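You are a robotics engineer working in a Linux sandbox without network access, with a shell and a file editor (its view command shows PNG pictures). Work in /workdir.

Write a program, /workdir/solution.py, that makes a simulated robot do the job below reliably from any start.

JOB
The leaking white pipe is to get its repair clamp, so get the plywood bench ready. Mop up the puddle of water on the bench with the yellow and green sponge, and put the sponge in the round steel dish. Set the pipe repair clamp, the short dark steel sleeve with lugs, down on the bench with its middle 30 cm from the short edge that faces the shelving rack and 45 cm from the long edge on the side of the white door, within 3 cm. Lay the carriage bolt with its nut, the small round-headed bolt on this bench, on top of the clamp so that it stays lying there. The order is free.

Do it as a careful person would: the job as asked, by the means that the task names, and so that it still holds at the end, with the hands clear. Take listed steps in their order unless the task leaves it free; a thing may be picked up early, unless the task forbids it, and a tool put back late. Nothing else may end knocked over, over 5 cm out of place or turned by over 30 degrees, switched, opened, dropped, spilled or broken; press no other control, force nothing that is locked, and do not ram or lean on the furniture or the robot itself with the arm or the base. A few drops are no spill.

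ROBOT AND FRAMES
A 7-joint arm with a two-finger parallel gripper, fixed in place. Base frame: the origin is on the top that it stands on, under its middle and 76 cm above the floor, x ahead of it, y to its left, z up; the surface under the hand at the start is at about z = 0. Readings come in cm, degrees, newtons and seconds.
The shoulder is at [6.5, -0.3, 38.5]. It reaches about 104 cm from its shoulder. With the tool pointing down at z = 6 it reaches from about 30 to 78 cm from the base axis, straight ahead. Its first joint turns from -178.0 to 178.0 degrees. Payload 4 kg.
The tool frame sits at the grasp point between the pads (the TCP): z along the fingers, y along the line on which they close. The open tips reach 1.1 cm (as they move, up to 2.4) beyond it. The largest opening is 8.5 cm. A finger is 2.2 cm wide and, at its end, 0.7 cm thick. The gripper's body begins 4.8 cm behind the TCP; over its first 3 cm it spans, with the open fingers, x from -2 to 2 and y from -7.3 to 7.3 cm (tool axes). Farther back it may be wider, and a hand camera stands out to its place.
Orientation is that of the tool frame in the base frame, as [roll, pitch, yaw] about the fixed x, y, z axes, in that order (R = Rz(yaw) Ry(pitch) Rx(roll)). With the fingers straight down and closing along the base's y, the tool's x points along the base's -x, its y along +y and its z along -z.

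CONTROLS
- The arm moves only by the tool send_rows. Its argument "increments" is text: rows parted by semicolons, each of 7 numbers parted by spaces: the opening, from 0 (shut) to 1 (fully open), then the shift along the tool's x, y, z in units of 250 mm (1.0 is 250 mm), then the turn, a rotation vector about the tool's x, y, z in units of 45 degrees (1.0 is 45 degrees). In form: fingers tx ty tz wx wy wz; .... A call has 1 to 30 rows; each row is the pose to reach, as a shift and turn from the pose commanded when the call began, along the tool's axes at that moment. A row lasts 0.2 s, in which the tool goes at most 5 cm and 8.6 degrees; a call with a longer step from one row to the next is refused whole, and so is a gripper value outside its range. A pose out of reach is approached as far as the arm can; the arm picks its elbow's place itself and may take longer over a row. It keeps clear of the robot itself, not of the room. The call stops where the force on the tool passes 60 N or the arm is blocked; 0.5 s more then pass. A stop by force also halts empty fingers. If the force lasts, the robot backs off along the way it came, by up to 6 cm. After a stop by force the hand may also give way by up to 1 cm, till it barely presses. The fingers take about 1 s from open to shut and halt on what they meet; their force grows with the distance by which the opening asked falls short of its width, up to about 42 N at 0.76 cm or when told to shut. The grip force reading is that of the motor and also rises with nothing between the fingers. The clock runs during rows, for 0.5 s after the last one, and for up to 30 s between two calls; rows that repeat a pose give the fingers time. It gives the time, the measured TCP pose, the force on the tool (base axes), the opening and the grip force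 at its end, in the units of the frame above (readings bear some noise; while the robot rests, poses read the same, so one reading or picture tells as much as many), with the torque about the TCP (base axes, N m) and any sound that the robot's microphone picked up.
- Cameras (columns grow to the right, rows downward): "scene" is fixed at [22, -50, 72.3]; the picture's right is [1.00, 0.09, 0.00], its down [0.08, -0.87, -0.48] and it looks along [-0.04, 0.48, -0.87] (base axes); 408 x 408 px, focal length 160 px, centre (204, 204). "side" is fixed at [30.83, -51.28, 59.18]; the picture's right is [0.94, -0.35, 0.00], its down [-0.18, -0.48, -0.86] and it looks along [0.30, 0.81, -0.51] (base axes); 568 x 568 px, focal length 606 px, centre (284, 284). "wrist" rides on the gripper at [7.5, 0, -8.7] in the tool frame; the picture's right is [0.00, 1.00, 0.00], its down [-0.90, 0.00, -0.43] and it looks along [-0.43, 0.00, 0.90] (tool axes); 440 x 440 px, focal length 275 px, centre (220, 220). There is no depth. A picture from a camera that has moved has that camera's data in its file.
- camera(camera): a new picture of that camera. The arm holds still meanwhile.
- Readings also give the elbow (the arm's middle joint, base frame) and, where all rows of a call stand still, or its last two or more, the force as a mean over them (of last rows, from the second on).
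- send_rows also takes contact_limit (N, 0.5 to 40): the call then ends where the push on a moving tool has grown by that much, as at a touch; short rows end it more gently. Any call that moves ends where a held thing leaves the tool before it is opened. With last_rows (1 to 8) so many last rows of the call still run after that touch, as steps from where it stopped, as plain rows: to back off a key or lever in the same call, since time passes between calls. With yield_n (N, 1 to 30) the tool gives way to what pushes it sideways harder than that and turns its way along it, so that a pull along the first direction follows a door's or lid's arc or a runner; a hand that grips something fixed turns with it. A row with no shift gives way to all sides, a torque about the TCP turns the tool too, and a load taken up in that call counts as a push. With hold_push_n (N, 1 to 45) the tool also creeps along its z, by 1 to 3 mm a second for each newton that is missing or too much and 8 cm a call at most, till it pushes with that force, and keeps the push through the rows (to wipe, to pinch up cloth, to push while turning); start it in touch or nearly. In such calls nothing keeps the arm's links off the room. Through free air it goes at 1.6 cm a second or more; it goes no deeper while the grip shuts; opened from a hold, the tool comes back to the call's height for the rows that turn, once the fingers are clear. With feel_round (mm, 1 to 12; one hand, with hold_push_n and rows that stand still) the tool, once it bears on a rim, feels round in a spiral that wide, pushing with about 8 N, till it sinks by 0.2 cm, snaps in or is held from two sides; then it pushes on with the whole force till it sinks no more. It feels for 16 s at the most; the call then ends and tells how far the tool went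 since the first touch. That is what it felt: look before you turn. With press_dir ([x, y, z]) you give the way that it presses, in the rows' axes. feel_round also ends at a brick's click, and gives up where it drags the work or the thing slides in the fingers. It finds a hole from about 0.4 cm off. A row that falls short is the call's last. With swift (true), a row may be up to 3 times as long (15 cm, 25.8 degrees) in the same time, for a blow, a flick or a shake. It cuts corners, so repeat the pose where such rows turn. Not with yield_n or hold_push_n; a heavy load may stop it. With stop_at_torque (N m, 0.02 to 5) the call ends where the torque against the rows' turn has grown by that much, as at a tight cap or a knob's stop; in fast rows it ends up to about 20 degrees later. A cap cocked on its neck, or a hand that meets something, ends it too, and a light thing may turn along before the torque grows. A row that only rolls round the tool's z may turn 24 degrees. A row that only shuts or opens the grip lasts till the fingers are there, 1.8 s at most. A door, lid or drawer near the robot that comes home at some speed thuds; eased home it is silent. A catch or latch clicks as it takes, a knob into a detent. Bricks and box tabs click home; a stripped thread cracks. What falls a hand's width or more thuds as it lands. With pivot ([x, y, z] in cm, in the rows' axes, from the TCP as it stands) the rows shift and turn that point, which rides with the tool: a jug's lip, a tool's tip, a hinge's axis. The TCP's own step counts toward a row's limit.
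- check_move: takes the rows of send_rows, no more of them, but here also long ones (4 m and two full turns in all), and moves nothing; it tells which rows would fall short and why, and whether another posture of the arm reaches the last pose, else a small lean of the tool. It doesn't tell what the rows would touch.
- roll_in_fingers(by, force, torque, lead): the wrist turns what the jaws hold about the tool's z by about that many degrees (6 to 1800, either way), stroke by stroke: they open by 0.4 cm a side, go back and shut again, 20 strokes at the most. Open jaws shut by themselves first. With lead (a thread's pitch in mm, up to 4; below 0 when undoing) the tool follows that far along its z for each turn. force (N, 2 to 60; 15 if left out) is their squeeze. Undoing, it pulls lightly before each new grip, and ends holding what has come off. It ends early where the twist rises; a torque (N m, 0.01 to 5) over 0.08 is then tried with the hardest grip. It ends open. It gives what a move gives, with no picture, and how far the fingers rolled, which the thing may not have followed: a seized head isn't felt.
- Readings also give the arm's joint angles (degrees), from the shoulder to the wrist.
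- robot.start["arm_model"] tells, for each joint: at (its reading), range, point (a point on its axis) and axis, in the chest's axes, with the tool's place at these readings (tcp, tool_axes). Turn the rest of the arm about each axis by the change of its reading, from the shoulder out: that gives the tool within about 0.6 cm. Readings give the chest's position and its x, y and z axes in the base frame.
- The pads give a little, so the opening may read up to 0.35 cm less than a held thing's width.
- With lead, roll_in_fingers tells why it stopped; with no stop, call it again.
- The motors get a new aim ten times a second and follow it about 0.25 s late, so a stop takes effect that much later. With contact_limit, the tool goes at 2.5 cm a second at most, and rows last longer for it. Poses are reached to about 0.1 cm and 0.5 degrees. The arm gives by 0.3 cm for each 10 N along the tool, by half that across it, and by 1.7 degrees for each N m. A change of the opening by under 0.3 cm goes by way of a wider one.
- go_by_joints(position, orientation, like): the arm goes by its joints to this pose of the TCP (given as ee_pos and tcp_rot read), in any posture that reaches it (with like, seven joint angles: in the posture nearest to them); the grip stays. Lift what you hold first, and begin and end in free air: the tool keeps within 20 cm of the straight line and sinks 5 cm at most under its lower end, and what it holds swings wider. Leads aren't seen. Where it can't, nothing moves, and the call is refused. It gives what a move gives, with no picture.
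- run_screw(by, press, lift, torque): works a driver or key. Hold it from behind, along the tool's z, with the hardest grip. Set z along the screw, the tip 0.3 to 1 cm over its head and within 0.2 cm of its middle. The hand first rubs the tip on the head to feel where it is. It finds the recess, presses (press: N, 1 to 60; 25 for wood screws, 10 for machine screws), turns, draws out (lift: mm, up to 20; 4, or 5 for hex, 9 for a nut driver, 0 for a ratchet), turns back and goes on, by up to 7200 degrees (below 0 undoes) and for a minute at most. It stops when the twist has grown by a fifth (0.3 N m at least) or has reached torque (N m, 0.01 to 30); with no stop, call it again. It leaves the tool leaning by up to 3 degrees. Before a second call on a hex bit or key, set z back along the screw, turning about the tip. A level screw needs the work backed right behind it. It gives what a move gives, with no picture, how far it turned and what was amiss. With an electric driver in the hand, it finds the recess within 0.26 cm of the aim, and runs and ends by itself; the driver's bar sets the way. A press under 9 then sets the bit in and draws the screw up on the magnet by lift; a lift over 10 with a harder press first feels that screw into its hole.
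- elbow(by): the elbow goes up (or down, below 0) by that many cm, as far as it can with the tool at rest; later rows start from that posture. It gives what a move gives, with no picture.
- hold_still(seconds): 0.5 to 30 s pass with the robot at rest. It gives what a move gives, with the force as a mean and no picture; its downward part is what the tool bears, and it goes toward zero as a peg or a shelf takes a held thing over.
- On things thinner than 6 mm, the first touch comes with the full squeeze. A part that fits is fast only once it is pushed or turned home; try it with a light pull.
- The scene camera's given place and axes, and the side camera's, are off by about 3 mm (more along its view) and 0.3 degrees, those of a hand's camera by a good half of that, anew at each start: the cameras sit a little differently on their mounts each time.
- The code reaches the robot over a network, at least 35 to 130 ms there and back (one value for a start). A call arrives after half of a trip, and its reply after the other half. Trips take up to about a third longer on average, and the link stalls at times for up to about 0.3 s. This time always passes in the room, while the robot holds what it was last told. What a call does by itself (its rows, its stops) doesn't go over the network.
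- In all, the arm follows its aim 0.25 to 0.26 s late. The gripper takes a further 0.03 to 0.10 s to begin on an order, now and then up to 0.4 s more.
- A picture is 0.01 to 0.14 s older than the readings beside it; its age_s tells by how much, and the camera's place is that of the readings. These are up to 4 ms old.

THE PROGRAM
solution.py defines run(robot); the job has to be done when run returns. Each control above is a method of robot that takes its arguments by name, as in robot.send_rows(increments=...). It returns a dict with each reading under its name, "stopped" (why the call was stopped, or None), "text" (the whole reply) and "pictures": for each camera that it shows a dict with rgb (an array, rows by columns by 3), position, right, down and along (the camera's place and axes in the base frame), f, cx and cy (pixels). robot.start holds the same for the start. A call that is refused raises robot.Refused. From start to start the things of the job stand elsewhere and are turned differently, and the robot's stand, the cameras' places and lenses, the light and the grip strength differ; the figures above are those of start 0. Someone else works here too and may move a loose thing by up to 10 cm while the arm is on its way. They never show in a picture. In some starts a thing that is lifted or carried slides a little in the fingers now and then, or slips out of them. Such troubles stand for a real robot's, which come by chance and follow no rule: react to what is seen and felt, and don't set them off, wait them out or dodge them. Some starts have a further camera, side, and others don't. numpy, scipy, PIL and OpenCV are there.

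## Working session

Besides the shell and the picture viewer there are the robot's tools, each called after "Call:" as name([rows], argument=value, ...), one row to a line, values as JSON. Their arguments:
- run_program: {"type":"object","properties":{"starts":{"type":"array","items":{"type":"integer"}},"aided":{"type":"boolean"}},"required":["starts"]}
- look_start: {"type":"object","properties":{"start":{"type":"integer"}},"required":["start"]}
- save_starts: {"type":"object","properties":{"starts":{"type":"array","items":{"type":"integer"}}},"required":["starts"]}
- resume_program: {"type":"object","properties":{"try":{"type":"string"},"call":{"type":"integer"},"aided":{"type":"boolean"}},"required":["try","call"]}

Start 0 reads:
time: 0.0
ee_pos: [26.08, 36.97, 20.94]
tcp_rot: [180.0, 0.0, -180.0]
force: [0.0, 0.3, -0.2]
wrist_torque: [0.0, -0.01, 0.04]
grip_width: 8.53
gripper_force: 0.0
joint angles: [57.8, 29.9, -5.0, 107.7, 3.7, 42.6, 115.2]
elbow: [17.54, 17.34, 74.95]
chest position: [0.01, -0.01, 38.48]
chest axes: [[1.0, 0.0002, 0.0], [-0.0002, 1.0, 0.0], [0.0, 0.0, 1.0]]
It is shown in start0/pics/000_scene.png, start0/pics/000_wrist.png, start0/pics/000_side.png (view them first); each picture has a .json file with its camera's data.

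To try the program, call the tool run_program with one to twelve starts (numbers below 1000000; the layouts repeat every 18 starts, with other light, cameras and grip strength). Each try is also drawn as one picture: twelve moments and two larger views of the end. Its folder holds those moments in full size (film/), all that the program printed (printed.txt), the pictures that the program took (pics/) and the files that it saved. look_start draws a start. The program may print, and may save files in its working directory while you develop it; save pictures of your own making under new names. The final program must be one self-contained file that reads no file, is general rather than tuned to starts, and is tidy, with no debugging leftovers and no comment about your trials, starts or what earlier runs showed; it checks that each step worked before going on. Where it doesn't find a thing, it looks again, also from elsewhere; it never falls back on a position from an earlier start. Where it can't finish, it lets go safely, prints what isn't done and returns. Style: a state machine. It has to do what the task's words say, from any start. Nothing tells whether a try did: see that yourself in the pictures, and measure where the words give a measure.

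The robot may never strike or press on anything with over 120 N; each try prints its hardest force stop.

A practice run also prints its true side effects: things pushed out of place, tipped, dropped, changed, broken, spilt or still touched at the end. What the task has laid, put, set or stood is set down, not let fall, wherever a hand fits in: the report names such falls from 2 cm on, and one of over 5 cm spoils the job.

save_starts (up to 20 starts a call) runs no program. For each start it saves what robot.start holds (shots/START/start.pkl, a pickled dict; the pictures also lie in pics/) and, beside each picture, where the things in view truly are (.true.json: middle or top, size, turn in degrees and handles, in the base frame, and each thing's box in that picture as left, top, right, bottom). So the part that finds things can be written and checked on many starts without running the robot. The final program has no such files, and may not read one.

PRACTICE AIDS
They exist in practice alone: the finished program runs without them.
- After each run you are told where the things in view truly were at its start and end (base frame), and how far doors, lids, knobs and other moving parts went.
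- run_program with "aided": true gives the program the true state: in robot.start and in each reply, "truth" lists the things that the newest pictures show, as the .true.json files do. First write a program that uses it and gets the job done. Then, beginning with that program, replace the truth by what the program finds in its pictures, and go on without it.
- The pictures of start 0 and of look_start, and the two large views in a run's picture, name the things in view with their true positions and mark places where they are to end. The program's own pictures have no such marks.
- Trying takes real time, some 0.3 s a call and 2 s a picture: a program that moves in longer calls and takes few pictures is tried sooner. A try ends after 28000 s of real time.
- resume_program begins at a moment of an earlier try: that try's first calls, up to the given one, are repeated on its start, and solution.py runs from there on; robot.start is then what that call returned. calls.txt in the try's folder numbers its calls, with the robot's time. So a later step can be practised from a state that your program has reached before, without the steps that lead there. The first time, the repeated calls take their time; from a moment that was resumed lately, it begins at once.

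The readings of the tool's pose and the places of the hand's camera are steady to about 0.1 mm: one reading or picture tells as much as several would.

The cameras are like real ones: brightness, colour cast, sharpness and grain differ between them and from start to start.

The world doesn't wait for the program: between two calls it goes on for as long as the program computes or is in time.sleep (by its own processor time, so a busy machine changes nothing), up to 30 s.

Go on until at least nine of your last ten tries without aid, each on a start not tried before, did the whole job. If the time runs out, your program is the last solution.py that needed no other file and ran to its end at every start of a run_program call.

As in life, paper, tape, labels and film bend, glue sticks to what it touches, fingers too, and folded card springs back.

```bash
cd /workdir; ls -laR . | head -50; cat start0/pics/*.json; nproc; free -g; python3 -V
```

```text
.:
total 16
drwxr-xr-x  4 agent agent 4096 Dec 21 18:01 .
drwxr-xr-x 22 root  root  4096 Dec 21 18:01 ..
drwxr-xr-x  2 agent agent 4096 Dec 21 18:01 pics
drwxr-xr-x  3 agent agent 4096 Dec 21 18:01 start0

./pics:
total 8
drwxr-xr-x 2 agent agent 4096 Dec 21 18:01 .
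drwxr-xr-x 4 agent agent 4096 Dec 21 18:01 ..

./start0:
total 12
drwxr-xr-x 3 agent agent 4096 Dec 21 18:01 .
drwxr-xr-x 4 agent agent 4096 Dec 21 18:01 ..
drwxr-xr-x 2 agent agent 4096 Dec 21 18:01 pics

./start0/pics:
total 1124
drwxr-xr-x 2 agent agent   4096 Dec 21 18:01 .
drwxr-xr-x 3 agent agent   4096 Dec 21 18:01 ..
-rw-r--r-- 1 agent agent    192 Jan  1  1970 000_scene.json
-rw-r--r-- 1 agent agent 316382 Jan  1  1970 000_scene.png
-rw-r--r-- 1 agent agent    196 Jan  1  1970 000_side.json
-rw-r--r-- 1 agent agent 540015 Jan  1  1970 000_side.png
-rw-r--r-- 1 agent agent    193 Jan  1  1970 000_wrist.json
-rw-r--r-- 1 agent agent 269944 Jan  1  1970 000_wrist.png
{"position": [22.0, -50.0, 72.3], "right": [0.9962, 0.0873, 0.0], "down": [0.0763, -0.8712, -0.4849], "along": [-0.0423, 0.4831, -0.8746], "f": 159.5, "cx": 204.0, "cy": 204.0, "age_s": 0.112}{"position": [30.83, -51.28, 59.18], "right": [0.9359, -0.3524, 0.0], "down": [-0.1796, -0.4771, -0.8603], "along": [0.3031, 0.8051, -0.5098], "f": 606.0, "cx": 284.0, "cy": 284.0, "age_s": 0.096}{"position": [18.51, 36.9, 29.65], "right": [0.0001, 1.0, -0.0001], "down": [0.9025, -0.0001, 0.4307], "along": [0.4307, -0.0001, -0.9025], "f": 274.8, "cx": 220.0, "cy": 220.0, "age_s": 0.112}2
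               total        used        free      shared  buff/cache   available
Mem:               3           0           3           0           0           3
Swap:              0           0           0
Python 3.13.15
```

View /workdir/start0/pics/000_scene.png

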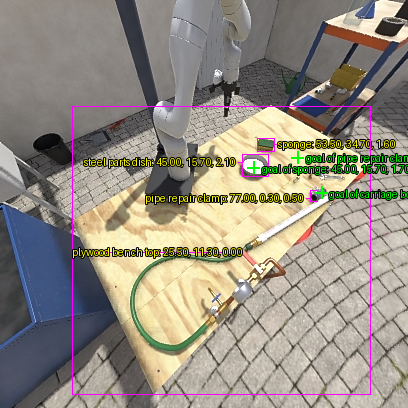

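View /workdir/start0/pics/000_wrist.png

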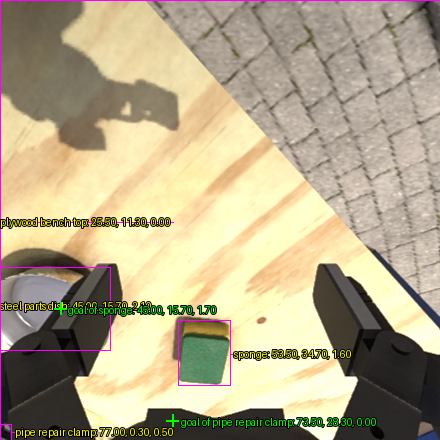

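View /workdir/start0/pics/000_side.png

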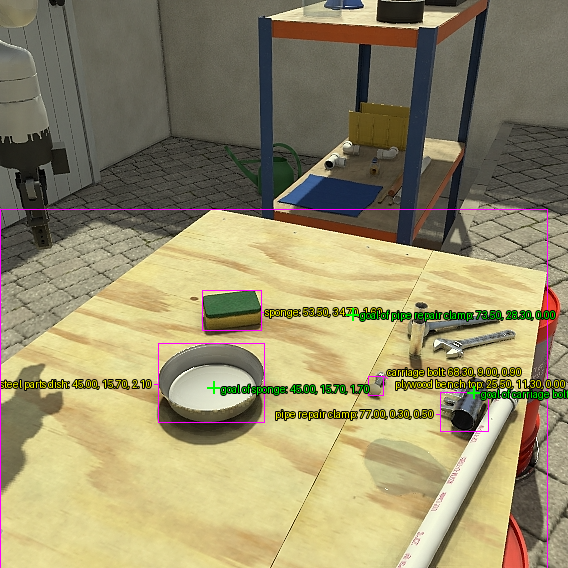

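Call:
save_starts(starts=[0,1,2,3,4,5,6,7,8,9,10,11,12,13,14,15,16,17])

```text
shots/0: start.pkl, pics/000_scene.true.json, pics/000_wrist.true.json, pics/000_side.true.json
shots/1: start.pkl, pics/000_scene.true.json, pics/000_wrist.true.json, pics/000_side.true.json
shots/2: start.pkl, pics/000_scene.true.json, pics/000_wrist.true.json, pics/000_side.true.json
shots/3: start.pkl, pics/000_scene.true.json, pics/000_wrist.true.json, pics/000_side.true.json
shots/4: start.pkl, pics/000_scene.true.json, pics/000_wrist.true.json, pics/000_side.true.json
shots/5: start.pkl, pics/000_scene.true.json, pics/000_wrist.true.json, pics/000_side.true.json
shots/6: start.pkl, pics/000_scene.true.json, pics/000_wrist.true.json, pics/000_side.true.json
shots/7: start.pkl, pics/000_scene.true.json, pics/000_wrist.true.json, pics/000_side.true.json
shots/8: start.pkl, pics/000_scene.true.json, pics/000_wrist.true.json, pics/000_side.true.json
shots/9: start.pkl, pics/000_scene.true.json, pics/000_wrist.true.json, pics/000_side.true.json
shots/10: start.pkl, pics/000_scene.true.json, pics/000_wrist.true.json, pics/000_side.true.json
shots/11: start.pkl, pics/000_scene.true.json, pics/000_wrist.true.json, pics/000_side.true.json
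shots/12: start.pkl, pics/000_scene.true.json, pics/000_wrist.true.json, pics/000_side.true.json
shots/13: start.pkl, pics/000_scene.true.json, pics/000_wrist.true.json, pics/000_side.true.json
shots/14: start.pkl, pics/000_scene.true.json, pics/000_wrist.true.json, pics/000_side.true.json
shots/15: start.pkl, pics/000_scene.true.json, pics/000_wrist.true.json, pics/000_side.true.json
shots/16: start.pkl, pics/000_scene.true.json, pics/000_wrist.true.json, pics/000_side.true.json
shots/17: start.pkl, pics/000_scene.true.json, pics/000_wrist.true.json, pics/000_side.true.json
```

```bash
cd /workdir; ls -R shots/0 shots/1; for f in shots/0/pics/*.true.json; do echo $f; cat $f; echo; done; python3 -c "
import pickle
s=pickle.load(open('shots/0/start.pkl','rb'))
for k,v in s.items():
    if k!='pictures': print(k,':',v)
for k,v in s['pictures'].items(): print(k,{a:(b if a!='rgb' else b.shape) for a,b in v.items()})
"; pip list 2>/dev/null
```

```text
shots/0:
pics
start.pkl

shots/0/pics:
000_scene.json
000_scene.png
000_scene.true.json
000_side.json
000_side.png
000_side.true.json
000_wrist.json
000_wrist.png
000_wrist.true.json

shots/1:
pics
start.pkl

shots/1/pics:
000_scene.json
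000_scene.png
000_scene.true.json
000_side.json
000_side.png
000_side.true.json
000_wrist.json
000_wrist.png
000_wrist.true.json
shots/0/pics/000_scene.true.json
{"time_s": 0.0, "things": [{"name": "sponge", "centre": [53.5, 34.7, 1.6], "corners": [[57.6, 31.2, 0.3], [58.4, 37.1, 0.3], [49.5, 38.3, 0.3], [48.7, 32.4, 0.3]], "top_z": 3.2, "box": [257, 138, 274, 151]}, {"name": "steel parts dish", "centre": [45.0, 15.7, 2.1], "size": [15.0, 14.6, 4.2], "yaw": 118.0, "tilt": 0, "foot_top_z": [0.0, 4.2], "box": [242, 154, 268, 176]}, {"name": "pipe repair clamp", "centre": [77.0, 0.3, 0.5], "size": [7.6, 5.5, 1.5], "yaw": -141.0, "tilt": 11, "foot_top_z": [-0.7, 1.8], "box": [310, 190, 317, 201]}, {"name": "plywood bench top", "top": [25.5, 11.3, 0.0], "size": [144.0, 42.0], "yaw": -135.0, "box": [72, 106, 370, 394]}, {"name": "carriage bolt", "centre": [68.3, 9.0, 0.9], "size": [2.0, 2.0, 4.3], "yaw": -135.0, "tilt": 94, "foot_top_z": [-0.3, 2.0]}]}
shots/0/pics/000_side.true.json
{"time_s": 0.0, "things": [{"name": "sponge", "centre": [53.5, 34.7, 1.6], "corners": [[57.6, 31.2, 0.3], [58.4, 37.1, 0.3], [49.5, 38.3, 0.3], [48.7, 32.4, 0.3]], "top_z": 3.2, "box": [202, 290, 261, 330]}, {"name": "steel parts dish", "centre": [45.0, 15.7, 2.1], "size": [15.0, 14.6, 4.2], "yaw": 118.0, "tilt": 0, "foot_top_z": [0.0, 4.2], "box": [158, 343, 264, 422]}, {"name": "pipe repair clamp", "centre": [77.0, 0.3, 0.5], "size": [7.6, 5.5, 1.5], "yaw": -141.0, "tilt": 11, "foot_top_z": [-0.7, 1.8], "box": [440, 392, 488, 431]}, {"name": "plywood bench top", "top": [25.5, 11.3, 0.0], "size": [144.0, 42.0], "yaw": -135.0, "box": [0, 209, 547, 568]}, {"name": "carriage bolt", "centre": [68.3, 9.0, 0.9], "size": [2.0, 2.0, 4.3], "yaw": -135.0, "tilt": 94, "foot_top_z": [-0.3, 2.0], "box": [368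, 376, 383, 395]}]}
shots/0/pics/000_wrist.true.json
{"time_s": 0.0, "things": [{"name": "sponge", "centre": [53.5, 34.7, 1.6], "corners": [[57.6, 31.2, 0.3], [58.4, 37.1, 0.3], [49.5, 38.3, 0.3], [48.7, 32.4, 0.3]], "top_z": 3.2, "box": [178, 320, 230, 385]}, {"name": "steel parts dish", "centre": [45.0, 15.7, 2.1], "size": [15.0, 14.6, 4.2], "yaw": 118.0, "tilt": 0, "foot_top_z": [0.0, 4.2], "box": [0, 267, 110, 350]}, {"name": "pipe repair clamp", "centre": [77.0, 0.3, 0.5], "size": [7.6, 5.5, 1.5], "yaw": -141.0, "tilt": 11, "foot_top_z": [-0.7, 1.8], "box": [0, 424, 11, 440]}, {"name": "plywood bench top", "top": [25.5, 11.3, 0.0], "size": [144.0, 42.0], "yaw": -135.0, "box": [0, 0, 440, 440]}, {"name": "carriage bolt", "centre": [68.3, 9.0, 0.9], "size": [2.0, 2.0, 4.3], "yaw": -135.0, "tilt": 94, "foot_top_z": [-0.3, 2.0]}]}
stopped : None
text : time: 0.0
ee_pos: [26.08, 36.97, 20.94]
tcp_rot: [180.0, 0.0, -180.0]
force: [0.0, 0.3, -0.2]
wrist_torque: [0.0, -0.01, 0.04]
grip_width: 8.53
gripper_force: 0.0
joint angles: [57.8, 29.9, -5.0, 107.7, 3.7, 42.6, 115.2]
elbow: [17.54, 17.34, 74.95]
chest position: [0.01, -0.01, 38.48]
chest axes: [[1.0, 0.0002, 0.0], [-0.0002, 1.0, 0.0], [0.0, 0.0, 1.0]]
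time : 0.0
ee_pos : [26.08, 36.97, 20.94]
tcp_rot : [180.0, 0.0, -180.0]
force : [0.0, 0.3, -0.2]
wrist_torque : [0.0, -0.01, 0.04]
grip_width : 8.53
gripper_force : 0.0
joint angles : [57.8, 29.9, -5.0, 107.7, 3.7, 42.6, 115.2]
elbow : [17.54, 17.34, 74.95]
chest position : [0.01, -0.01, 38.48]
chest axes : [[1.0, 0.0002, 0.0], [-0.0002, 1.0, 0.0], [0.0, 0.0, 1.0]]
arm_model : {'at': [57.75, 29.86, -5.0, 107.68, 3.67, 42.62, 115.21], 'range': [[-175.0, 175.0], [-126.0, 126.0], [-175.0, 175.0], [2.0, 145.0], [-175.0, 175.0], [-117.0, 117.0], [-175.0, 175.0]], 'point': [[6.0, 0.0, -12.83], [6.45, -0.29, 0.0], [12.58, 8.23, 18.25], [17.61, 17.39, 36.52], [23.05, 30.46, 21.21], [26.09, 36.95, 13.42], [26.07, 36.96, -3.33]], 'axis': [[0.0, 0.0, 1.0], [-0.8458, 0.5336, 0.0], [-0.2656, -0.421, -0.8673], [-0.8829, 0.4675, 0.0434], [-0.2883, -0.6127, 0.7359], [-0.9048, 0.4258, 0.0001], [0.0, 0.0, 1.0]], 'slides': [False, False, False, False, False, False, False], 'tcp': [26.07, 36.96, -17.53], 'tool_axes': [[-1.0, -0.0003, 0.0], [-0.0003, 1.0, 0.0], [0.0, 0.0, -1.0]]}
scene {'position': array([ 22. , -50. ,  72.3]), 'right': array([0.9962, 0.0873, 0.    ]), 'down': array([ 0.0763, -0.8712, -0.4849]), 'along': array([-0.0423,  0.4831, -0.8746]), 'f': 159.5, 'cx': 204.0, 'cy': 204.0, 'age_s': 0.112, 'rgb': (408, 408, 3)}
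wrist {'position': array([18.51, 36.9 , 29.65]), 'right': array([ 1.e-04,  1.e+00, -1.e-04]), 'down': array([ 9.025e-01, -1.000e-04,  4.307e-01]), 'along': array([ 4.307e-01, -1.000e-04, -9.025e-01]), 'f': 274.8, 'cx': 220.0, 'cy': 220.0, 'age_s': 0.112, 'rgb': (440, 440, 3)}
side {'position': array([ 30.83, -51.28,  59.18]), 'right': array([ 0.9359, -0.3524,  0.    ]), 'down': array([-0.1796, -0.4771, -0.8603]), 'along': array([ 0.3031,  0.8051, -0.5098]), 'f': 606.0, 'cx': 284.0, 'cy': 284.0, 'age_s': 0.096, 'rgb': (568, 568, 3)}
```

```bash
cd /workdir; cat > show.py <<'E'
import pickle,json,numpy as np,cv2
for i in range(18):
    s=pickle.load(open(f'shots/{i}/start.pkl','rb'))
    t=json.load(open(f'shots/{i}/pics/000_scene.true.json'))['things']
    print(i,s['ee_pos'],s['tcp_rot'],list(s['pictures']),s['pictures']['scene']['position'],s['pictures']['scene']['f'],s['pictures']['scene']['rgb'].shape,s['pictures']['wrist']['f'],s['pictures']['wrist']['rgb'].shape)
    for x in t:
        x.pop('box',None); x.pop('corners',None)
        print('    ',x)
E
python3 show.py; python3 -c "import cv2,scipy,numpy;print(cv2.__version__,scipy.__version__,numpy.__version__)"; python3 -c "import matplotlib"; python3 -c "import sklearn"; python3 -c "import torch"; which gcc g++
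```

```text
0 [26.08, 36.97, 20.94] [180.0, 0.0, -180.0] ['scene', 'wrist', 'side'] [ 22.  -50.   72.3] 159.5 (408, 408, 3) 274.8 (440, 440, 3)
     {'name': 'sponge', 'centre': [53.5, 34.7, 1.6], 'top_z': 3.2}
     {'name': 'steel parts dish', 'centre': [45.0, 15.7, 2.1], 'size': [15.0, 14.6, 4.2], 'yaw': 118.0, 'tilt': 0, 'foot_top_z': [0.0, 4.2]}
     {'name': 'pipe repair clamp', 'centre': [77.0, 0.3, 0.5], 'size': [7.6, 5.5, 1.5], 'yaw': -141.0, 'tilt': 11, 'foot_top_z': [-0.7, 1.8]}
     {'name': 'plywood bench top', 'top': [25.5, 11.3, 0.0], 'size': [144.0, 42.0], 'yaw': -135.0}
     {'name': 'carriage bolt', 'centre': [68.3, 9.0, 0.9], 'size': [2.0, 2.0, 4.3], 'yaw': -135.0, 'tilt': 94, 'foot_top_z': [-0.3, 2.0]}
1 [58.5, -22.57, 21.45] [180.0, 0.1, 180.0] ['scene', 'wrist', 'side'] [ 5.  50.  72.3] 175.6 (408, 408, 3) 274.8 (440, 440, 3)
     {'name': 'sponge', 'centre': [52.1, 52.5, 1.6], 'top_z': 3.2}
     {'name': 'steel parts dish', 'centre': [40.2, 28.1, 2.1], 'size': [15.0, 14.6, 4.2], 'yaw': 103.0, 'tilt': 0, 'foot_top_z': [0.0, 4.2]}
     {'name': 'pipe repair clamp', 'centre': [69.9, 7.4, 0.5], 'size': [7.6, 5.5, 1.5], 'yaw': -141.0, 'tilt': 11, 'foot_top_z': [-0.7, 1.8]}
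     {'name': 'plywood bench top', 'top': [18.4, 18.4, 0.0], 'size': [144.0, 42.0], 'yaw': -135.0}
     {'name': 'carriage bolt', 'centre': [61.3, 16.0, 0.9], 'size': [2.0, 2.0, 4.3], 'yaw': -135.0, 'tilt': 94, 'foot_top_z': [-0.3, 2.0]}
     {'name': 'capped plastic pipe', 'centre': [55.8, -8.2, 1.7], 'size': [3.4, 3.4, 52.1], 'yaw': -55.0, 'tilt': 90, 'foot_top_z': [-0.1, 3.5]}
     {'name': 'hose connector release collar', 'centre': [35.0, -22.5, 1.7], 'handles': [[35.0, -22.5, 1.7]], 'moves': 'slides', 'axis': [-0.82, -0.57, 0.0], 'now': -0.0, 'shut_open': [0.0, 0.4]}
     {'name': 'red supply valve lever', 'centre': [30.0, -31.4, 13.1], 'handles': [[29.0, -30.4, 13.1]], 'moves': 'turns', 'axis': [0.0, 0.0, -1.0], 'pivot': [33.6, -35.0, 13.0], 'now': 0.0, 'shut_open': [0.0, 90.0]}
     {'name': 'hose quick connector', 'centre': [33.9, -23.3, 1.7], 'size': [2.8, 2.8, 5.3], 'yaw': -56.0, 'tilt': 90, 'foot_top_z': [0.2, 3.2]}
     {'name': 'pipe repair clamp sprung half', 'centre': [70.3, 7.0, 3.0], 'moves': 'turns', 'axis': [0.78, 0.63, 0.0], 'pivot': [71.5, 5.5, 1.9], 'now': 16.4, 'shut_open': [0.0, 60.0]}
     {'name': 'orange bucket', 'centre': [54.0, -6.4, -20.7], 'size': [30.6, 29.6, 36.8], 'yaw': -173.0, 'tilt': 180, 'foot_top_z': [-39.1, -2.3]}
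2 [50.75, 9.9, 28.44] [180.0, 0.0, -180.0] ['scene', 'wrist', 'side'] [ 5.   65.   72.29] 159.5 (408, 408, 3) 274.8 (440, 440, 3)
     {'name': 'sponge', 'centre': [63.5, 50.2, 1.6], 'top_z': 3.2}
     {'name': 'steel parts dish', 'centre': [40.7, 18.1, 2.1], 'size': [15.0, 14.6, 4.2], 'yaw': 14.0, 'tilt': 0, 'foot_top_z': [0.0, 4.2]}
     {'name': 'pipe repair clamp', 'centre': [80.5, 3.9, 0.5], 'size': [7.6, 5.5, 1.5], 'yaw': -141.0, 'tilt': 11, 'foot_top_z': [-0.7, 1.8]}
     {'name': 'plywood bench top', 'top': [29.0, 14.9, 0.0], 'size': [144.0, 42.0], 'yaw': -135.0}
     {'name': 'carriage bolt', 'centre': [71.9, 12.5, 0.9], 'size': [2.0, 2.0, 4.3], 'yaw': -135.0, 'tilt': 94, 'foot_top_z': [-0.3, 2.0]}
     {'name': '3/8 inch hex nut', 'centre': [73.0, 13.7, 0.7], 'size': [1.4, 1.7, 0.8], 'yaw': -135.0, 'tilt': 94, 'foot_top_z': [0.0, 1.5]}
     {'name': 'capped plastic pipe', 'centre': [66.4, -11.7, 1.7], 'size': [3.4, 3.4, 52.1], 'yaw': -55.0, 'tilt': 90, 'foot_top_z': [-0.1, 3.5]}
     {'name': 'pipe repair clamp sprung half', 'centre': [80.9, 3.4, 3.0], 'moves': 'turns', 'axis': [0.78, 0.63, 0.0], 'pivot': [82.1, 1.9, 1.9], 'now': 16.4, 'shut_open': [0.0, 60.0]}
     {'name': 'deep 9/16 inch socket', 'centre': [81.5, 17.7, 3.2], 'size': [1.9, 1.9, 6.4], 'yaw': -123.0, 'tilt': 0, 'foot_top_z': [0.0, 6.4]}
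     {'name': 'short 5/8 inch socket', 'centre': [84.8, 22.3, 4.2], 'size': [2.1, 2.1, 3.0], 'yaw': -135.0, 'tilt': 0, 'foot_top_z': [2.7, 5.7]}
     {'name': 'ratchet square drive', 'centre': [84.8, 22.3, 2.8], 'moves': 'turns', 'axis': [0.0, 0.0, 1.0], 'pivot': [84.8, 22.3, 2.7], 'now': -0.0, 'shut_open': [0.0, 360.0]}
3 [47.83, 25.8, 22.2] [-180.0, 0.0, 180.0] ['scene', 'wrist', 'side'] [40.  50.  72.3] 175.6 (408, 408, 3) 274.8 (440, 440, 3)
     {'name': 'sponge', 'centre': [60.9, 38.3, 1.6], 'top_z': 3.2}
     {'name': 'steel parts dish', 'centre': [45.4, 27.6, 2.1], 'size': [15.0, 14.6, 4.2], 'yaw': -93.0, 'tilt': 0, 'foot_top_z': [0.0, 4.2]}
     {'name': 'pipe repair clamp', 'centre': [80.5, 3.9, 0.5], 'size': [7.6, 5.5, 1.5], 'yaw': -141.0, 'tilt': 11, 'foot_top_z': [-0.7, 1.8]}
     {'name': 'plywood bench top', 'top': [29.0, 14.9, 0.0], 'size': [144.0, 42.0], 'yaw': -135.0}
     {'name': 'carriage bolt', 'centre': [71.9, 12.5, 0.9], 'size': [2.0, 2.0, 4.3], 'yaw': -135.0, 'tilt': 94, 'foot_top_z': [-0.3, 2.0]}
     {'name': '3/8 inch hex nut', 'centre': [73.0, 13.7, 0.7], 'size': [1.4, 1.7, 0.8], 'yaw': -135.0, 'tilt': 94, 'foot_top_z': [0.0, 1.5]}
     {'name': 'deep 9/16 inch socket', 'centre': [81.5, 17.7, 3.2], 'size': [1.9, 1.9, 6.4], 'yaw': -123.0, 'tilt': 0, 'foot_top_z': [0.0, 6.4]}
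     {'name': 'short 5/8 inch socket', 'centre': [84.8, 22.3, 4.2], 'size': [2.1, 2.1, 3.0], 'yaw': -135.0, 'tilt': 0, 'foot_top_z': [2.7, 5.7]}
     {'name': 'ratchet square drive', 'centre': [84.8, 22.3, 2.8], 'moves': 'turns', 'axis': [0.0, 0.0, 1.0], 'pivot': [84.8, 22.3, 2.7], 'now': -0.0, 'shut_open': [0.0, 360.0]}
     {'name': 'pipe repair clamp sprung half', 'centre': [80.9, 3.4, 3.0], 'moves': 'turns', 'axis': [0.78, 0.63, 0.0], 'pivot': [82.1, 1.9, 1.9], 'now': 16.4, 'shut_open': [0.0, 60.0]}
4 [30.49, 36.48, 27.53] [179.9, 0.1, -179.9] ['scene', 'wrist', 'side'] [ 22.  -65.   72.3] 182.8 (408, 408, 3) 274.8 (440, 440, 3)
     {'name': 'sponge', 'centre': [68.8, 49.6, 1.6], 'top_z': 3.2}
     {'name': 'steel parts dish', 'centre': [52.2, 21.8, 2.1], 'size': [15.0, 14.6, 4.2], 'yaw': 12.0, 'tilt': 0, 'foot_top_z': [0.0, 4.2]}
     {'name': 'pipe repair clamp', 'centre': [80.5, 3.9, 0.5], 'size': [7.6, 5.5, 1.5], 'yaw': -141.0, 'tilt': 11, 'foot_top_z': [-0.7, 1.8]}
     {'name': 'plywood bench top', 'top': [29.0, 14.9, 0.0], 'size': [144.0, 42.0], 'yaw': -135.0}
     {'name': 'carriage bolt', 'centre': [71.9, 12.5, 0.9], 'size': [2.0, 2.0, 4.3], 'yaw': -135.0, 'tilt': 94, 'foot_top_z': [-0.3, 2.0]}
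5 [52.25, -16.77, 31.76] [-180.0, 0.0, -180.0] ['scene', 'wrist', 'side'] [ 5.  50.  72.3] 186.5 (408, 408, 3) 274.8 (440, 440, 3)
     {'name': 'sponge', 'centre': [55.6, 37.8, 1.6], 'top_z': 3.2}
     {'name': 'steel parts dish', 'centre': [35.5, 25.9, 2.1], 'size': [15.0, 14.6, 4.2], 'yaw': 28.0, 'tilt': 0, 'foot_top_z': [0.0, 4.2]}
     {'name': 'pipe repair clamp', 'centre': [80.5, 3.9, 0.5], 'size': [7.6, 5.5, 1.5], 'yaw': -141.0, 'tilt': 11, 'foot_top_z': [-0.7, 1.8]}
     {'name': 'plywood bench top', 'top': [29.0, 14.9, 0.0], 'size': [144.0, 42.0], 'yaw': -135.0}
     {'name': 'carriage bolt', 'centre': [71.9, 12.5, 0.9], 'size': [2.0, 2.0, 4.3], 'yaw': -135.0, 'tilt': 94, 'foot_top_z': [-0.3, 2.0]}
     {'name': 'red supply valve lever', 'centre': [40.6, -34.9, 13.1], 'handles': [[39.6, -33.9, 13.1]], 'moves': 'turns', 'axis': [0.0, 0.0, -1.0], 'pivot': [44.2, -38.5, 13.0], 'now': 0.0, 'shut_open': [0.0, 90.0]}
     {'name': 'hose connector release collar', 'centre': [45.7, -26.0, 1.7], 'handles': [[45.6, -26.0, 1.7]], 'moves': 'slides', 'axis': [-0.82, -0.57, 0.0], 'now': -0.0, 'shut_open': [0.0, 0.4]}
     {'name': 'hose quick connector', 'centre': [44.5, -26.8, 1.7], 'size': [2.8, 2.8, 5.3], 'yaw': -56.0, 'tilt': 90, 'foot_top_z': [0.2, 3.2]}
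     {'name': 'capped plastic pipe', 'centre': [66.4, -11.7, 1.7], 'size': [3.4, 3.4, 52.1], 'yaw': -55.0, 'tilt': 90, 'foot_top_z': [-0.1, 3.5]}
6 [55.79, 15.02, 21.54] [180.0, 0.0, -180.0] ['scene', 'wrist', 'side'] [ 5.  65.  56.3] 162.2 (408, 408, 3) 274.8 (440, 440, 3)
     {'name': 'sponge', 'centre': [69.1, 35.6, 1.6], 'top_z': 3.2}
     {'name': 'steel parts dish', 'centre': [39.3, 39.3, 2.1], 'size': [15.0, 14.6, 4.2], 'yaw': -149.0, 'tilt': 0, 'foot_top_z': [0.0, 4.2]}
     {'name': 'pipe repair clamp', 'centre': [77.0, 7.4, 0.5], 'size': [7.6, 5.5, 1.5], 'yaw': -141.0, 'tilt': 11, 'foot_top_z': [-0.7, 1.8]}
     {'name': 'plywood bench top', 'top': [25.5, 18.4, 0.0], 'size': [144.0, 42.0], 'yaw': -135.0}
     {'name': 'carriage bolt', 'centre': [68.3, 16.0, 0.9], 'size': [2.0, 2.0, 4.3], 'yaw': -135.0, 'tilt': 94, 'foot_top_z': [-0.3, 2.0]}
     {'name': '3/8 inch hex nut', 'centre': [69.5, 17.2, 0.7], 'size': [1.4, 1.7, 0.8], 'yaw': -135.0, 'tilt': 94, 'foot_top_z': [0.0, 1.5]}
     {'name': 'pipe repair clamp sprung half', 'centre': [77.3, 7.0, 3.0], 'moves': 'turns', 'axis': [0.78, 0.63, 0.0], 'pivot': [78.6, 5.5, 1.9], 'now': 16.4, 'shut_open': [0.0, 60.0]}
     {'name': 'deep 9/16 inch socket', 'centre': [77.9, 21.3, 3.2], 'size': [1.9, 1.9, 6.4], 'yaw': -123.0, 'tilt': 0, 'foot_top_z': [0.0, 6.4]}
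     {'name': 'capped plastic pipe', 'centre': [62.9, -8.2, 1.7], 'size': [3.4, 3.4, 52.1], 'yaw': -55.0, 'tilt': 90, 'foot_top_z': [-0.1, 3.5]}
     {'name': 'short 5/8 inch socket', 'centre': [81.2, 25.9, 4.2], 'size': [2.1, 2.1, 3.0], 'yaw': -135.0, 'tilt': 0, 'foot_top_z': [2.7, 5.7]}
     {'name': 'ratchet square drive', 'centre': [81.2, 25.9, 2.8], 'moves': 'turns', 'axis': [0.0, 0.0, 1.0], 'pivot': [81.2, 25.9, 2.7], 'now': -0.0, 'shut_open': [0.0, 360.0]}
     {'name': 'wrench sliding jaw', 'centre': [83.1, 18.5, 0.6], 'moves': 'slides', 'axis': [0.37, -0.93, 0.0], 'now': 2.05, 'shut_open': [0.0, 2.2]}
     {'name': 'wrench thumb screw', 'centre': [84.8, 19.9, 0.5], 'handles': [[84.8, 19.9, 0.5]], 'moves': 'turns', 'axis': [0.37, -0.93, 0.0], 'pivot': [84.8, 19.9, 0.5], 'now': 2170.6, 'shut_open': [0.0, 2276.0]}
     {'name': 'ratchet wrench', 'centre': [88.2, 25.3, 1.1], 'size': [17.5, 3.6, 2.3], 'yaw': -5.0, 'tilt': 0, 'foot_top_z': [0.0, 2.3]}
     {'name': 'adjustable wrench', 'centre': [88.7, 19.8, 0.5], 'size': [15.2, 4.1, 1.1], 'yaw': 177.0, 'tilt': 1, 'foot_top_z': [-0.3, 1.2]}
     {'name': 'orange bucket', 'centre': [61.0, -6.4, -20.7], 'size': [30.6, 29.6, 36.8], 'yaw': -173.0, 'tilt': 180, 'foot_top_z': [-39.1, -2.3]}
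7 [32.43, 38.66, 21.51] [180.0, 0.0, 180.0] ['scene', 'wrist', 'side'] [22.  65.  72.3] 191.3 (408, 408, 3) 274.8 (440, 440, 3)
     {'name': 'sponge', 'centre': [54.4, 47.5, 1.6], 'top_z': 3.2}
     {'name': 'steel parts dish', 'centre': [19.7, 20.9, 2.1], 'size': [15.0, 14.6, 4.2], 'yaw': 4.0, 'tilt': 0, 'foot_top_z': [0.0, 4.2]}
     {'name': 'pipe repair clamp', 'centre': [69.9, 7.4, 0.5], 'size': [7.6, 5.5, 1.5], 'yaw': -141.0, 'tilt': 11, 'foot_top_z': [-0.7, 1.8]}
     {'name': 'plywood bench top', 'top': [18.4, 18.4, 0.0], 'size': [144.0, 42.0], 'yaw': -135.0}
     {'name': 'carriage bolt', 'centre': [61.3, 16.0, 0.9], 'size': [2.0, 2.0, 4.3], 'yaw': -135.0, 'tilt': 94, 'foot_top_z': [-0.3, 2.0]}
     {'name': '3/8 inch hex nut', 'centre': [62.4, 17.2, 0.7], 'size': [1.4, 1.7, 0.8], 'yaw': -135.0, 'tilt': 94, 'foot_top_z': [0.0, 1.5]}
8 [40.36, 36.37, 30.66] [180.0, 0.0, -180.0] ['scene', 'wrist', 'side'] [ 40.   -50.    72.29] 156.8 (408, 408, 3) 274.8 (440, 440, 3)
     {'name': 'sponge', 'centre': [72.5, 46.8, 1.6], 'top_z': 3.2}
     {'name': 'steel parts dish', 'centre': [27.4, 14.7, 2.1], 'size': [15.0, 14.6, 4.2], 'yaw': -156.0, 'tilt': 0, 'foot_top_z': [0.0, 4.2]}
     {'name': 'pipe repair clamp', 'centre': [66.4, 3.8, 0.5], 'size': [7.6, 5.5, 1.5], 'yaw': -141.0, 'tilt': 11, 'foot_top_z': [-0.7, 1.8]}
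     {'name': 'plywood bench top', 'top': [14.8, 14.8, 0.0], 'size': [144.0, 42.0], 'yaw': -135.0}
     {'name': 'carriage bolt', 'centre': [57.7, 12.5, 0.9], 'size': [2.0, 2.0, 4.3], 'yaw': -135.0, 'tilt': 94, 'foot_top_z': [-0.3, 2.0]}
     {'name': '3/8 inch hex nut', 'centre': [58.9, 13.7, 0.7], 'size': [1.4, 1.7, 0.8], 'yaw': -135.0, 'tilt': 94, 'foot_top_z': [0.0, 1.5]}
     {'name': 'short 5/8 inch socket', 'centre': [70.6, 22.3, 4.2], 'size': [2.1, 2.1, 3.0], 'yaw': -135.0, 'tilt': 0, 'foot_top_z': [2.7, 5.7]}
     {'name': 'deep 9/16 inch socket', 'centre': [67.3, 17.7, 3.2], 'size': [1.9, 1.9, 6.4], 'yaw': -123.0, 'tilt': 0, 'foot_top_z': [0.0, 6.4]}
     {'name': 'ratchet square drive', 'centre': [70.6, 22.3, 2.8], 'moves': 'turns', 'axis': [0.0, 0.0, 1.0], 'pivot': [70.6, 22.3, 2.7], 'now': -0.0, 'shut_open': [0.0, 360.0]}
9 [35.3, 30.43, 25.49] [180.0, 0.0, -180.0] ['scene', 'wrist', 'side'] [ 22.  -65.   72.3] 157.1 (408, 408, 3) 274.8 (440, 440, 3)
     {'name': 'sponge', 'centre': [50.1, 57.6, 1.6], 'top_z': 3.2}
     {'name': 'steel parts dish', 'centre': [45.5, 31.1, 2.1], 'size': [15.0, 14.6, 4.2], 'yaw': -157.0, 'tilt': 0, 'foot_top_z': [0.0, 4.2]}
     {'name': 'pipe repair clamp', 'centre': [73.5, -3.2, 0.5], 'size': [7.6, 5.5, 1.5], 'yaw': -141.0, 'tilt': 11, 'foot_top_z': [-0.7, 1.8]}
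     {'name': 'plywood bench top', 'top': [21.9, 7.8, 0.0], 'size': [144.0, 42.0], 'yaw': -135.0}
     {'name': 'carriage bolt', 'centre': [64.8, 5.4, 0.9], 'size': [2.0, 2.0, 4.3], 'yaw': -135.0, 'tilt': 94, 'foot_top_z': [-0.3, 2.0]}
10 [54.3, 3.04, 26.69] [-180.0, 0.1, 180.0] ['scene', 'wrist', 'side'] [ 5.  65.  72.3] 161.9 (408, 408, 3) 274.8 (440, 440, 3)
     {'name': 'sponge', 'centre': [72.2, 43.6, 1.6], 'top_z': 3.2}
     {'name': 'steel parts dish', 'centre': [38.4, 15.4, 2.1], 'size': [15.0, 14.6, 4.2], 'yaw': -130.0, 'tilt': 0, 'foot_top_z': [0.0, 4.2]}
     {'name': 'pipe repair clamp', 'centre': [77.0, 7.4, 0.5], 'size': [7.6, 5.5, 1.5], 'yaw': -141.0, 'tilt': 11, 'foot_top_z': [-0.7, 1.8]}
     {'name': 'plywood bench top', 'top': [25.5, 18.4, 0.0], 'size': [144.0, 42.0], 'yaw': -135.0}
     {'name': 'carriage bolt', 'centre': [68.3, 16.0, 0.9], 'size': [2.0, 2.0, 4.3], 'yaw': -135.0, 'tilt': 94, 'foot_top_z': [-0.3, 2.0]}
     {'name': 'capped plastic pipe', 'centre': [62.9, -8.2, 1.7], 'size': [3.4, 3.4, 52.1], 'yaw': -55.0, 'tilt': 90, 'foot_top_z': [-0.1, 3.5]}
     {'name': '3/8 inch hex nut', 'centre': [69.5, 17.2, 0.7], 'size': [1.4, 1.7, 0.8], 'yaw': -135.0, 'tilt': 94, 'foot_top_z': [0.0, 1.5]}
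     {'name': 'pipe repair clamp sprung half', 'centre': [77.3, 7.0, 3.0], 'moves': 'turns', 'axis': [0.78, 0.63, 0.0], 'pivot': [78.6, 5.5, 1.9], 'now': 16.4, 'shut_open': [0.0, 60.0]}
     {'name': 'deep 9/16 inch socket', 'centre': [77.9, 21.3, 3.2], 'size': [1.9, 1.9, 6.4], 'yaw': -123.0, 'tilt': 0, 'foot_top_z': [0.0, 6.4]}
     {'name': 'wrench sliding jaw', 'centre': [83.1, 18.5, 0.6], 'moves': 'slides', 'axis': [0.37, -0.93, 0.0], 'now': 2.05, 'shut_open': [0.0, 2.2]}
     {'name': 'short 5/8 inch socket', 'centre': [81.2, 25.9, 4.2], 'size': [2.1, 2.1, 3.0], 'yaw': -135.0, 'tilt': 0, 'foot_top_z': [2.7, 5.7]}
     {'name': 'ratchet square drive', 'centre': [81.2, 25.9, 2.8], 'moves': 'turns', 'axis': [0.0, 0.0, 1.0], 'pivot': [81.2, 25.9, 2.7], 'now': -0.0, 'shut_open': [0.0, 360.0]}
     {'name': 'wrench thumb screw', 'centre': [84.8, 19.9, 0.5], 'handles': [[84.8, 19.9, 0.5]], 'moves': 'turns', 'axis': [0.37, -0.93, 0.0], 'pivot': [84.8, 19.9, 0.5], 'now': 2170.6, 'shut_open': [0.0, 2276.0]}
     {'name': 'orange bucket', 'centre': [61.0, -6.4, -20.7], 'size': [30.6, 29.6, 36.8], 'yaw': -173.0, 'tilt': 180, 'foot_top_z': [-39.1, -2.3]}
11 [29.67, 35.24, 28.37] [179.9, 0.1, -179.9] ['scene', 'wrist', 'side'] [  5.  -50.   72.3] 153.7 (408, 408, 3) 274.8 (440, 440, 3)
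     {'name': 'sponge', 'centre': [70.8, 50.5, 1.6], 'top_z': 3.2}
     {'name': 'steel parts dish', 'centre': [42.4, 24.2, 2.1], 'size': [15.0, 14.6, 4.2], 'yaw': -99.0, 'tilt': 0, 'foot_top_z': [0.0, 4.2]}
     {'name': 'pipe repair clamp', 'centre': [77.0, 7.4, 0.5], 'size': [7.6, 5.5, 1.5], 'yaw': -141.0, 'tilt': 11, 'foot_top_z': [-0.7, 1.8]}
     {'name': 'plywood bench top', 'top': [25.5, 18.4, 0.0], 'size': [144.0, 42.0], 'yaw': -135.0}
     {'name': 'carriage bolt', 'centre': [68.3, 16.0, 0.9], 'size': [2.0, 2.0, 4.3], 'yaw': -135.0, 'tilt': 94, 'foot_top_z': [-0.3, 2.0]}
12 [33.89, 27.29, 24.11] [180.0, 0.0, -180.0] ['scene', 'wrist', 'side'] [40.  65.  72.3] 178.8 (408, 408, 3) 274.8 (440, 440, 3)
     {'name': 'sponge', 'centre': [21.0, 86.1, 1.6], 'top_z': 3.2}
     {'name': 'steel parts dish', 'centre': [19.8, 21.8, 2.1], 'size': [15.0, 14.6, 4.2], 'yaw': -179.0, 'tilt': 0, 'foot_top_z': [0.0, 4.2]}
     {'name': 'pipe repair clamp', 'centre': [54.2, 49.7, 0.5], 'size': [7.6, 5.5, 1.5], 'yaw': -96.0, 'tilt': 11, 'foot_top_z': [-0.7, 1.8]}
     {'name': 'plywood bench top', 'top': [10.0, 21.0, 0.0], 'size': [144.0, 42.0], 'yaw': -90.0}
     {'name': 'carriage bolt', 'centre': [42.0, 49.6, 0.9], 'size': [2.0, 2.0, 4.3], 'yaw': -90.0, 'tilt': 94, 'foot_top_z': [-0.3, 2.0]}
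     {'name': 'capped plastic pipe', 'centre': [55.3, 28.7, 1.7], 'size': [3.4, 3.4, 52.1], 'yaw': -10.0, 'tilt': 90, 'foot_top_z': [-0.1, 3.5]}
     {'name': '3/8 inch hex nut', 'centre': [42.0, 51.3, 0.7], 'size': [1.4, 1.7, 0.8], 'yaw': -90.0, 'tilt': 94, 'foot_top_z': [0.0, 1.5]}
     {'name': 'hose connector release collar', 'centre': [50.7, 3.9, 1.7], 'handles': [[50.7, 3.8, 1.7]], 'moves': 'slides', 'axis': [-0.18, -0.98, 0.0], 'now': -0.0, 'shut_open': [0.0, 0.4]}
     {'name': 'pipe repair clamp sprung half', 'centre': [54.8, 49.6, 3.0], 'moves': 'turns', 'axis': [0.1, 0.99, 0.0], 'pivot': [56.7, 49.4, 1.9], 'now': 16.4, 'shut_open': [0.0, 60.0]}
     {'name': 'hose quick connector', 'centre': [50.4, 2.5, 1.7], 'size': [2.8, 2.8, 5.3], 'yaw': -11.0, 'tilt': 90, 'foot_top_z': [0.2, 3.2]}
     {'name': 'red supply valve lever', 'centre': [53.4, -6.0, 13.1], 'handles': [[52.0, -6.0, 13.1]], 'moves': 'turns', 'axis': [0.0, 0.0, -1.0], 'pivot': [58.5, -6.0, 13.0], 'now': 0.0, 'shut_open': [0.0, 90.0]}
     {'name': 'deep 9/16 inch socket', 'centre': [45.1, 60.1, 3.2], 'size': [1.9, 1.9, 6.4], 'yaw': -78.0, 'tilt': 0, 'foot_top_z': [0.0, 6.4]}
     {'name': 'orange bucket', 'centre': [52.7, 28.6, -20.7], 'size': [30.6, 29.6, 36.8], 'yaw': -128.0, 'tilt': 180, 'foot_top_z': [-39.1, -2.3]}
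     {'name': 'short 5/8 inch socket', 'centre': [44.2, 65.7, 4.2], 'size': [2.1, 2.1, 3.0], 'yaw': -90.0, 'tilt': 0, 'foot_top_z': [2.7, 5.7]}
13 [44.96, -30.53, 25.49] [180.0, 0.0, 180.0] ['scene', 'wrist', 'side'] [  5.  -65.   72.3] 168.2 (408, 408, 3) 274.8 (440, 440, 3)
     {'name': 'sponge', 'centre': [61.0, -61.9, 1.6], 'top_z': 3.2}
     {'name': 'steel parts dish', 'centre': [4.9, -25.8, 2.1], 'size': [15.0, 14.6, 4.2], 'yaw': -157.0, 'tilt': 0, 'foot_top_z': [0.0, 4.2]}
     {'name': 'pipe repair clamp', 'centre': [7.4, -69.9, 0.5], 'size': [7.6, 5.5, 1.5], 'yaw': 129.0, 'tilt': 11, 'foot_top_z': [-0.7, 1.8]}
     {'name': 'plywood bench top', 'top': [18.4, -18.4, 0.0], 'size': [144.0, 42.0], 'yaw': 135.0}
     {'name': 'carriage bolt', 'centre': [16.0, -61.3, 0.9], 'size': [2.0, 2.0, 4.3], 'yaw': 135.0, 'tilt': 94, 'foot_top_z': [-0.3, 2.0]}
14 [32.95, 46.14, 21.67] [-180.0, 0.0, -180.0] ['scene', 'wrist', 'side'] [  5.  -50.   72.3] 142.6 (408, 408, 3) 274.8 (440, 440, 3)
     {'name': 'sponge', 'centre': [75.4, 44.1, 1.6], 'top_z': 3.2}
     {'name': 'steel parts dish', 'centre': [29.8, 30.4, 2.1], 'size': [15.0, 14.6, 4.2], 'yaw': 64.0, 'tilt': 0, 'foot_top_z': [0.0, 4.2]}
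     {'name': 'pipe repair clamp', 'centre': [73.5, 3.9, 0.5], 'size': [7.6, 5.5, 1.5], 'yaw': -141.0, 'tilt': 11, 'foot_top_z': [-0.7, 1.8]}
     {'name': 'plywood bench top', 'top': [21.9, 14.9, 0.0], 'size': [144.0, 42.0], 'yaw': -135.0}
     {'name': 'carriage bolt', 'centre': [64.8, 12.5, 0.9], 'size': [2.0, 2.0, 4.3], 'yaw': -135.0, 'tilt': 94, 'foot_top_z': [-0.3, 2.0]}
15 [48.4, -4.1, 22.07] [-180.0, 0.0, 180.0] ['scene', 'wrist', 'side'] [ 5.  65.  72.3] 136.7 (408, 408, 3) 274.8 (440, 440, 3)
     {'name': 'sponge', 'centre': [55.4, 51.1, 1.6], 'top_z': 3.2}
     {'name': 'steel parts dish', 'centre': [6.7, 32.7, 2.1], 'size': [15.0, 14.6, 4.2], 'yaw': 55.0, 'tilt': 0, 'foot_top_z': [0.0, 4.2]}
     {'name': 'pipe repair clamp', 'centre': [52.3, 3.9, 0.5], 'size': [7.6, 5.5, 1.5], 'yaw': -141.0, 'tilt': 11, 'foot_top_z': [-0.7, 1.8]}
     {'name': 'plywood bench top', 'top': [0.7, 14.8, 0.0], 'size': [144.0, 42.0], 'yaw': -135.0}
     {'name': 'carriage bolt', 'centre': [43.6, 12.5, 0.9], 'size': [2.0, 2.0, 4.3], 'yaw': -135.0, 'tilt': 94, 'foot_top_z': [-0.3, 2.0]}
     {'name': 'pipe repair clamp sprung half', 'centre': [52.6, 3.4, 3.0], 'moves': 'turns', 'axis': [0.78, 0.63, 0.0], 'pivot': [53.8, 1.9, 1.9], 'now': 16.4, 'shut_open': [0.0, 60.0]}
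     {'name': 'capped plastic pipe', 'centre': [38.1, -11.7, 1.7], 'size': [3.4, 3.4, 52.1], 'yaw': -55.0, 'tilt': 90, 'foot_top_z': [-0.1, 3.5]}
     {'name': '3/8 inch hex nut', 'centre': [44.8, 13.7, 0.7], 'size': [1.4, 1.7, 0.8], 'yaw': -135.0, 'tilt': 94, 'foot_top_z': [0.0, 1.5]}
     {'name': 'deep 9/16 inch socket', 'centre': [53.2, 17.7, 3.2], 'size': [1.9, 1.9, 6.4], 'yaw': -123.0, 'tilt': 0, 'foot_top_z': [0.0, 6.4]}
     {'name': 'wrench sliding jaw', 'centre': [58.3, 15.0, 0.6], 'moves': 'slides', 'axis': [0.37, -0.93, 0.0], 'now': 2.05, 'shut_open': [0.0, 2.2]}
     {'name': 'wrench thumb screw', 'centre': [60.0, 16.4, 0.5], 'handles': [[60.0, 16.4, 0.5]], 'moves': 'turns', 'axis': [0.37, -0.93, 0.0], 'pivot': [60.0, 16.4, 0.5], 'now': 2170.6, 'shut_open': [0.0, 2276.0]}
     {'name': 'short 5/8 inch socket', 'centre': [56.5, 22.3, 4.2], 'size': [2.1, 2.1, 3.0], 'yaw': -135.0, 'tilt': 0, 'foot_top_z': [2.7, 5.7]}
     {'name': 'adjustable wrench', 'centre': [63.9, 16.3, 0.5], 'size': [15.2, 4.1, 1.1], 'yaw': 177.0, 'tilt': 1, 'foot_top_z': [-0.3, 1.2]}
     {'name': 'ratchet square drive', 'centre': [56.5, 22.3, 2.8], 'moves': 'turns', 'axis': [0.0, 0.0, 1.0], 'pivot': [56.5, 22.3, 2.7], 'now': -0.0, 'shut_open': [0.0, 360.0]}
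     {'name': 'ratchet reversing lever', 'centre': [58.8, 21.9, 0.4], 'handles': [[59.3, 21.7, 0.4]], 'moves': 'turns', 'axis': [0.0, 0.0, 1.0], 'pivot': [58.4, 22.2, 0.4], 'now': -25.0, 'shut_open': [-25.0, 25.0]}
     {'name': 'ratchet wrench', 'centre': [63.5, 21.7, 1.1], 'size': [17.5, 3.6, 2.3], 'yaw': -5.0, 'tilt': 0, 'foot_top_z': [0.0, 2.3]}
16 [26.21, 35.2, 23.33] [-180.0, 0.0, 180.0] ['scene', 'wrist', 'side'] [ 22.   -50.    72.29] 160.3 (408, 408, 3) 274.8 (440, 440, 3)
     {'name': 'sponge', 'centre': [65.6, 61.2, 1.6], 'top_z': 3.2}
     {'name': 'steel parts dish', 'centre': [29.9, 8.3, 2.1], 'size': [15.0, 14.6, 4.2], 'yaw': 33.0, 'tilt': 0, 'foot_top_z': [0.0, 4.2]}
     {'name': 'pipe repair clamp', 'centre': [73.5, 3.9, 0.5], 'size': [7.6, 5.5, 1.5], 'yaw': -141.0, 'tilt': 11, 'foot_top_z': [-0.7, 1.8]}
     {'name': 'plywood bench top', 'top': [21.9, 14.9, 0.0], 'size': [144.0, 42.0], 'yaw': -135.0}
     {'name': 'carriage bolt', 'centre': [64.8, 12.5, 0.9], 'size': [2.0, 2.0, 4.3], 'yaw': -135.0, 'tilt': 94, 'foot_top_z': [-0.3, 2.0]}
17 [36.43, -24.95, 27.02] [-180.0, 0.0, 180.0] ['scene', 'wrist', 'side'] [22.  50.  56.3] 165.3 (408, 408, 3) 274.8 (440, 440, 3)
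     {'name': 'sponge', 'centre': [1.2, 31.6, 1.6], 'top_z': 3.2}
     {'name': 'steel parts dish', 'centre': [14.7, -31.3, 2.1], 'size': [15.0, 14.6, 4.2], 'yaw': 97.0, 'tilt': 0, 'foot_top_z': [0.0, 4.2]}
     {'name': 'pipe repair clamp', 'centre': [54.2, -0.3, 0.5], 'size': [7.6, 5.5, 1.5], 'yaw': -96.0, 'tilt': 11, 'foot_top_z': [-0.7, 1.8]}
     {'name': 'plywood bench top', 'top': [10.0, -29.0, 0.0], 'size': [144.0, 42.0], 'yaw': -90.0}
     {'name': 'carriage bolt', 'centre': [42.0, -0.4, 0.9], 'size': [2.0, 2.0, 4.3], 'yaw': -90.0, 'tilt': 94, 'foot_top_z': [-0.3, 2.0]}
     {'name': 'capped plastic pipe', 'centre': [55.2, -21.3, 1.7], 'size': [3.4, 3.4, 52.1], 'yaw': -10.0, 'tilt': 90, 'foot_top_z': [-0.1, 3.5]}
     {'name': 'hose connector release collar', 'centre': [50.7, -46.1, 1.7], 'handles': [[50.7, -46.2, 1.7]], 'moves': 'slides', 'axis': [-0.18, -0.98, 0.0], 'now': -0.0, 'shut_open': [0.0, 0.4]}
     {'name': 'hose quick connector', 'centre': [50.4, -47.5, 1.7], 'size': [2.8, 2.8, 5.3], 'yaw': -11.0, 'tilt': 90, 'foot_top_z': [0.2, 3.2]}
     {'name': '3/8 inch hex nut', 'centre': [42.0, 1.3, 0.7], 'size': [1.4, 1.7, 0.8], 'yaw': -90.0, 'tilt': 94, 'foot_top_z': [0.0, 1.5]}
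     {'name': 'red supply valve lever', 'centre': [53.4, -56.0, 13.1], 'handles': [[52.0, -56.0, 13.1]], 'moves': 'turns', 'axis': [0.0, 0.0, -1.0], 'pivot': [58.5, -56.0, 13.0], 'now': 0.0, 'shut_open': [0.0, 90.0]}
     {'name': 'pipe repair clamp sprung half', 'centre': [54.8, -0.4, 3.0], 'moves': 'turns', 'axis': [0.1, 0.99, 0.0], 'pivot': [56.7, -0.6, 1.9], 'now': 16.4, 'shut_open': [0.0, 60.0]}
     {'name': 'deep 9/16 inch socket', 'centre': [45.1, 10.1, 3.2], 'size': [1.9, 1.9, 6.4], 'yaw': -78.0, 'tilt': 0, 'foot_top_z': [0.0, 6.4]}
4.12.0 1.16.1 2.3.5Traceback (most recent call last):
  File "<string>", line 1, in <module>
    import matplotlib
ModuleNotFoundError: No module named 'matplotlib'
Traceback (most recent call last):
  File "<string>", line 1, in <module>
    import sklearn
ModuleNotFoundError: No module named 'sklearn'
Traceback (most recent call last):
  File "<string>", line 1, in <module>
    import torch
ModuleNotFoundError: No module named 'torch'
which: no gcc in (/usr/local/sbin:/usr/local/bin:/usr/sbin:/usr/bin:/sbin:/bin)
which: no g++ in (/usr/local/sbin:/usr/local/bin:/usr/sbin:/usr/bin:/sbin:/bin)
```

```bash
cd /workdir; mkdir -p v; cat > mont.py <<'E'
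import pickle,json,numpy as np,cv2
S=[pickle.load(open(f'shots/{i}/start.pkl','rb')) for i in range(18)]
for cam in ['scene','side','wrist']:
  for part in range(2):
    ims=[]
    for i in range(part*9,part*9+9):
        p=S[i]['pictures'].get(cam)
        im=cv2.resize(p['rgb'][...,::-1],(560,560),interpolation=cv2.INTER_CUBIC) if p else np.zeros((560,560,3),np.uint8)
        im=im.copy();cv2.putText(im,str(i),(5,25),0,0.9,(0,0,255),2)
        ims.append(im)
    cv2.imwrite(f'v/{cam}{part}.png',np.vstack([np.hstack(ims[k*3:k*3+3]) for k in range(3)]))
E
python3 mont.py
```

```text
(no output)
```

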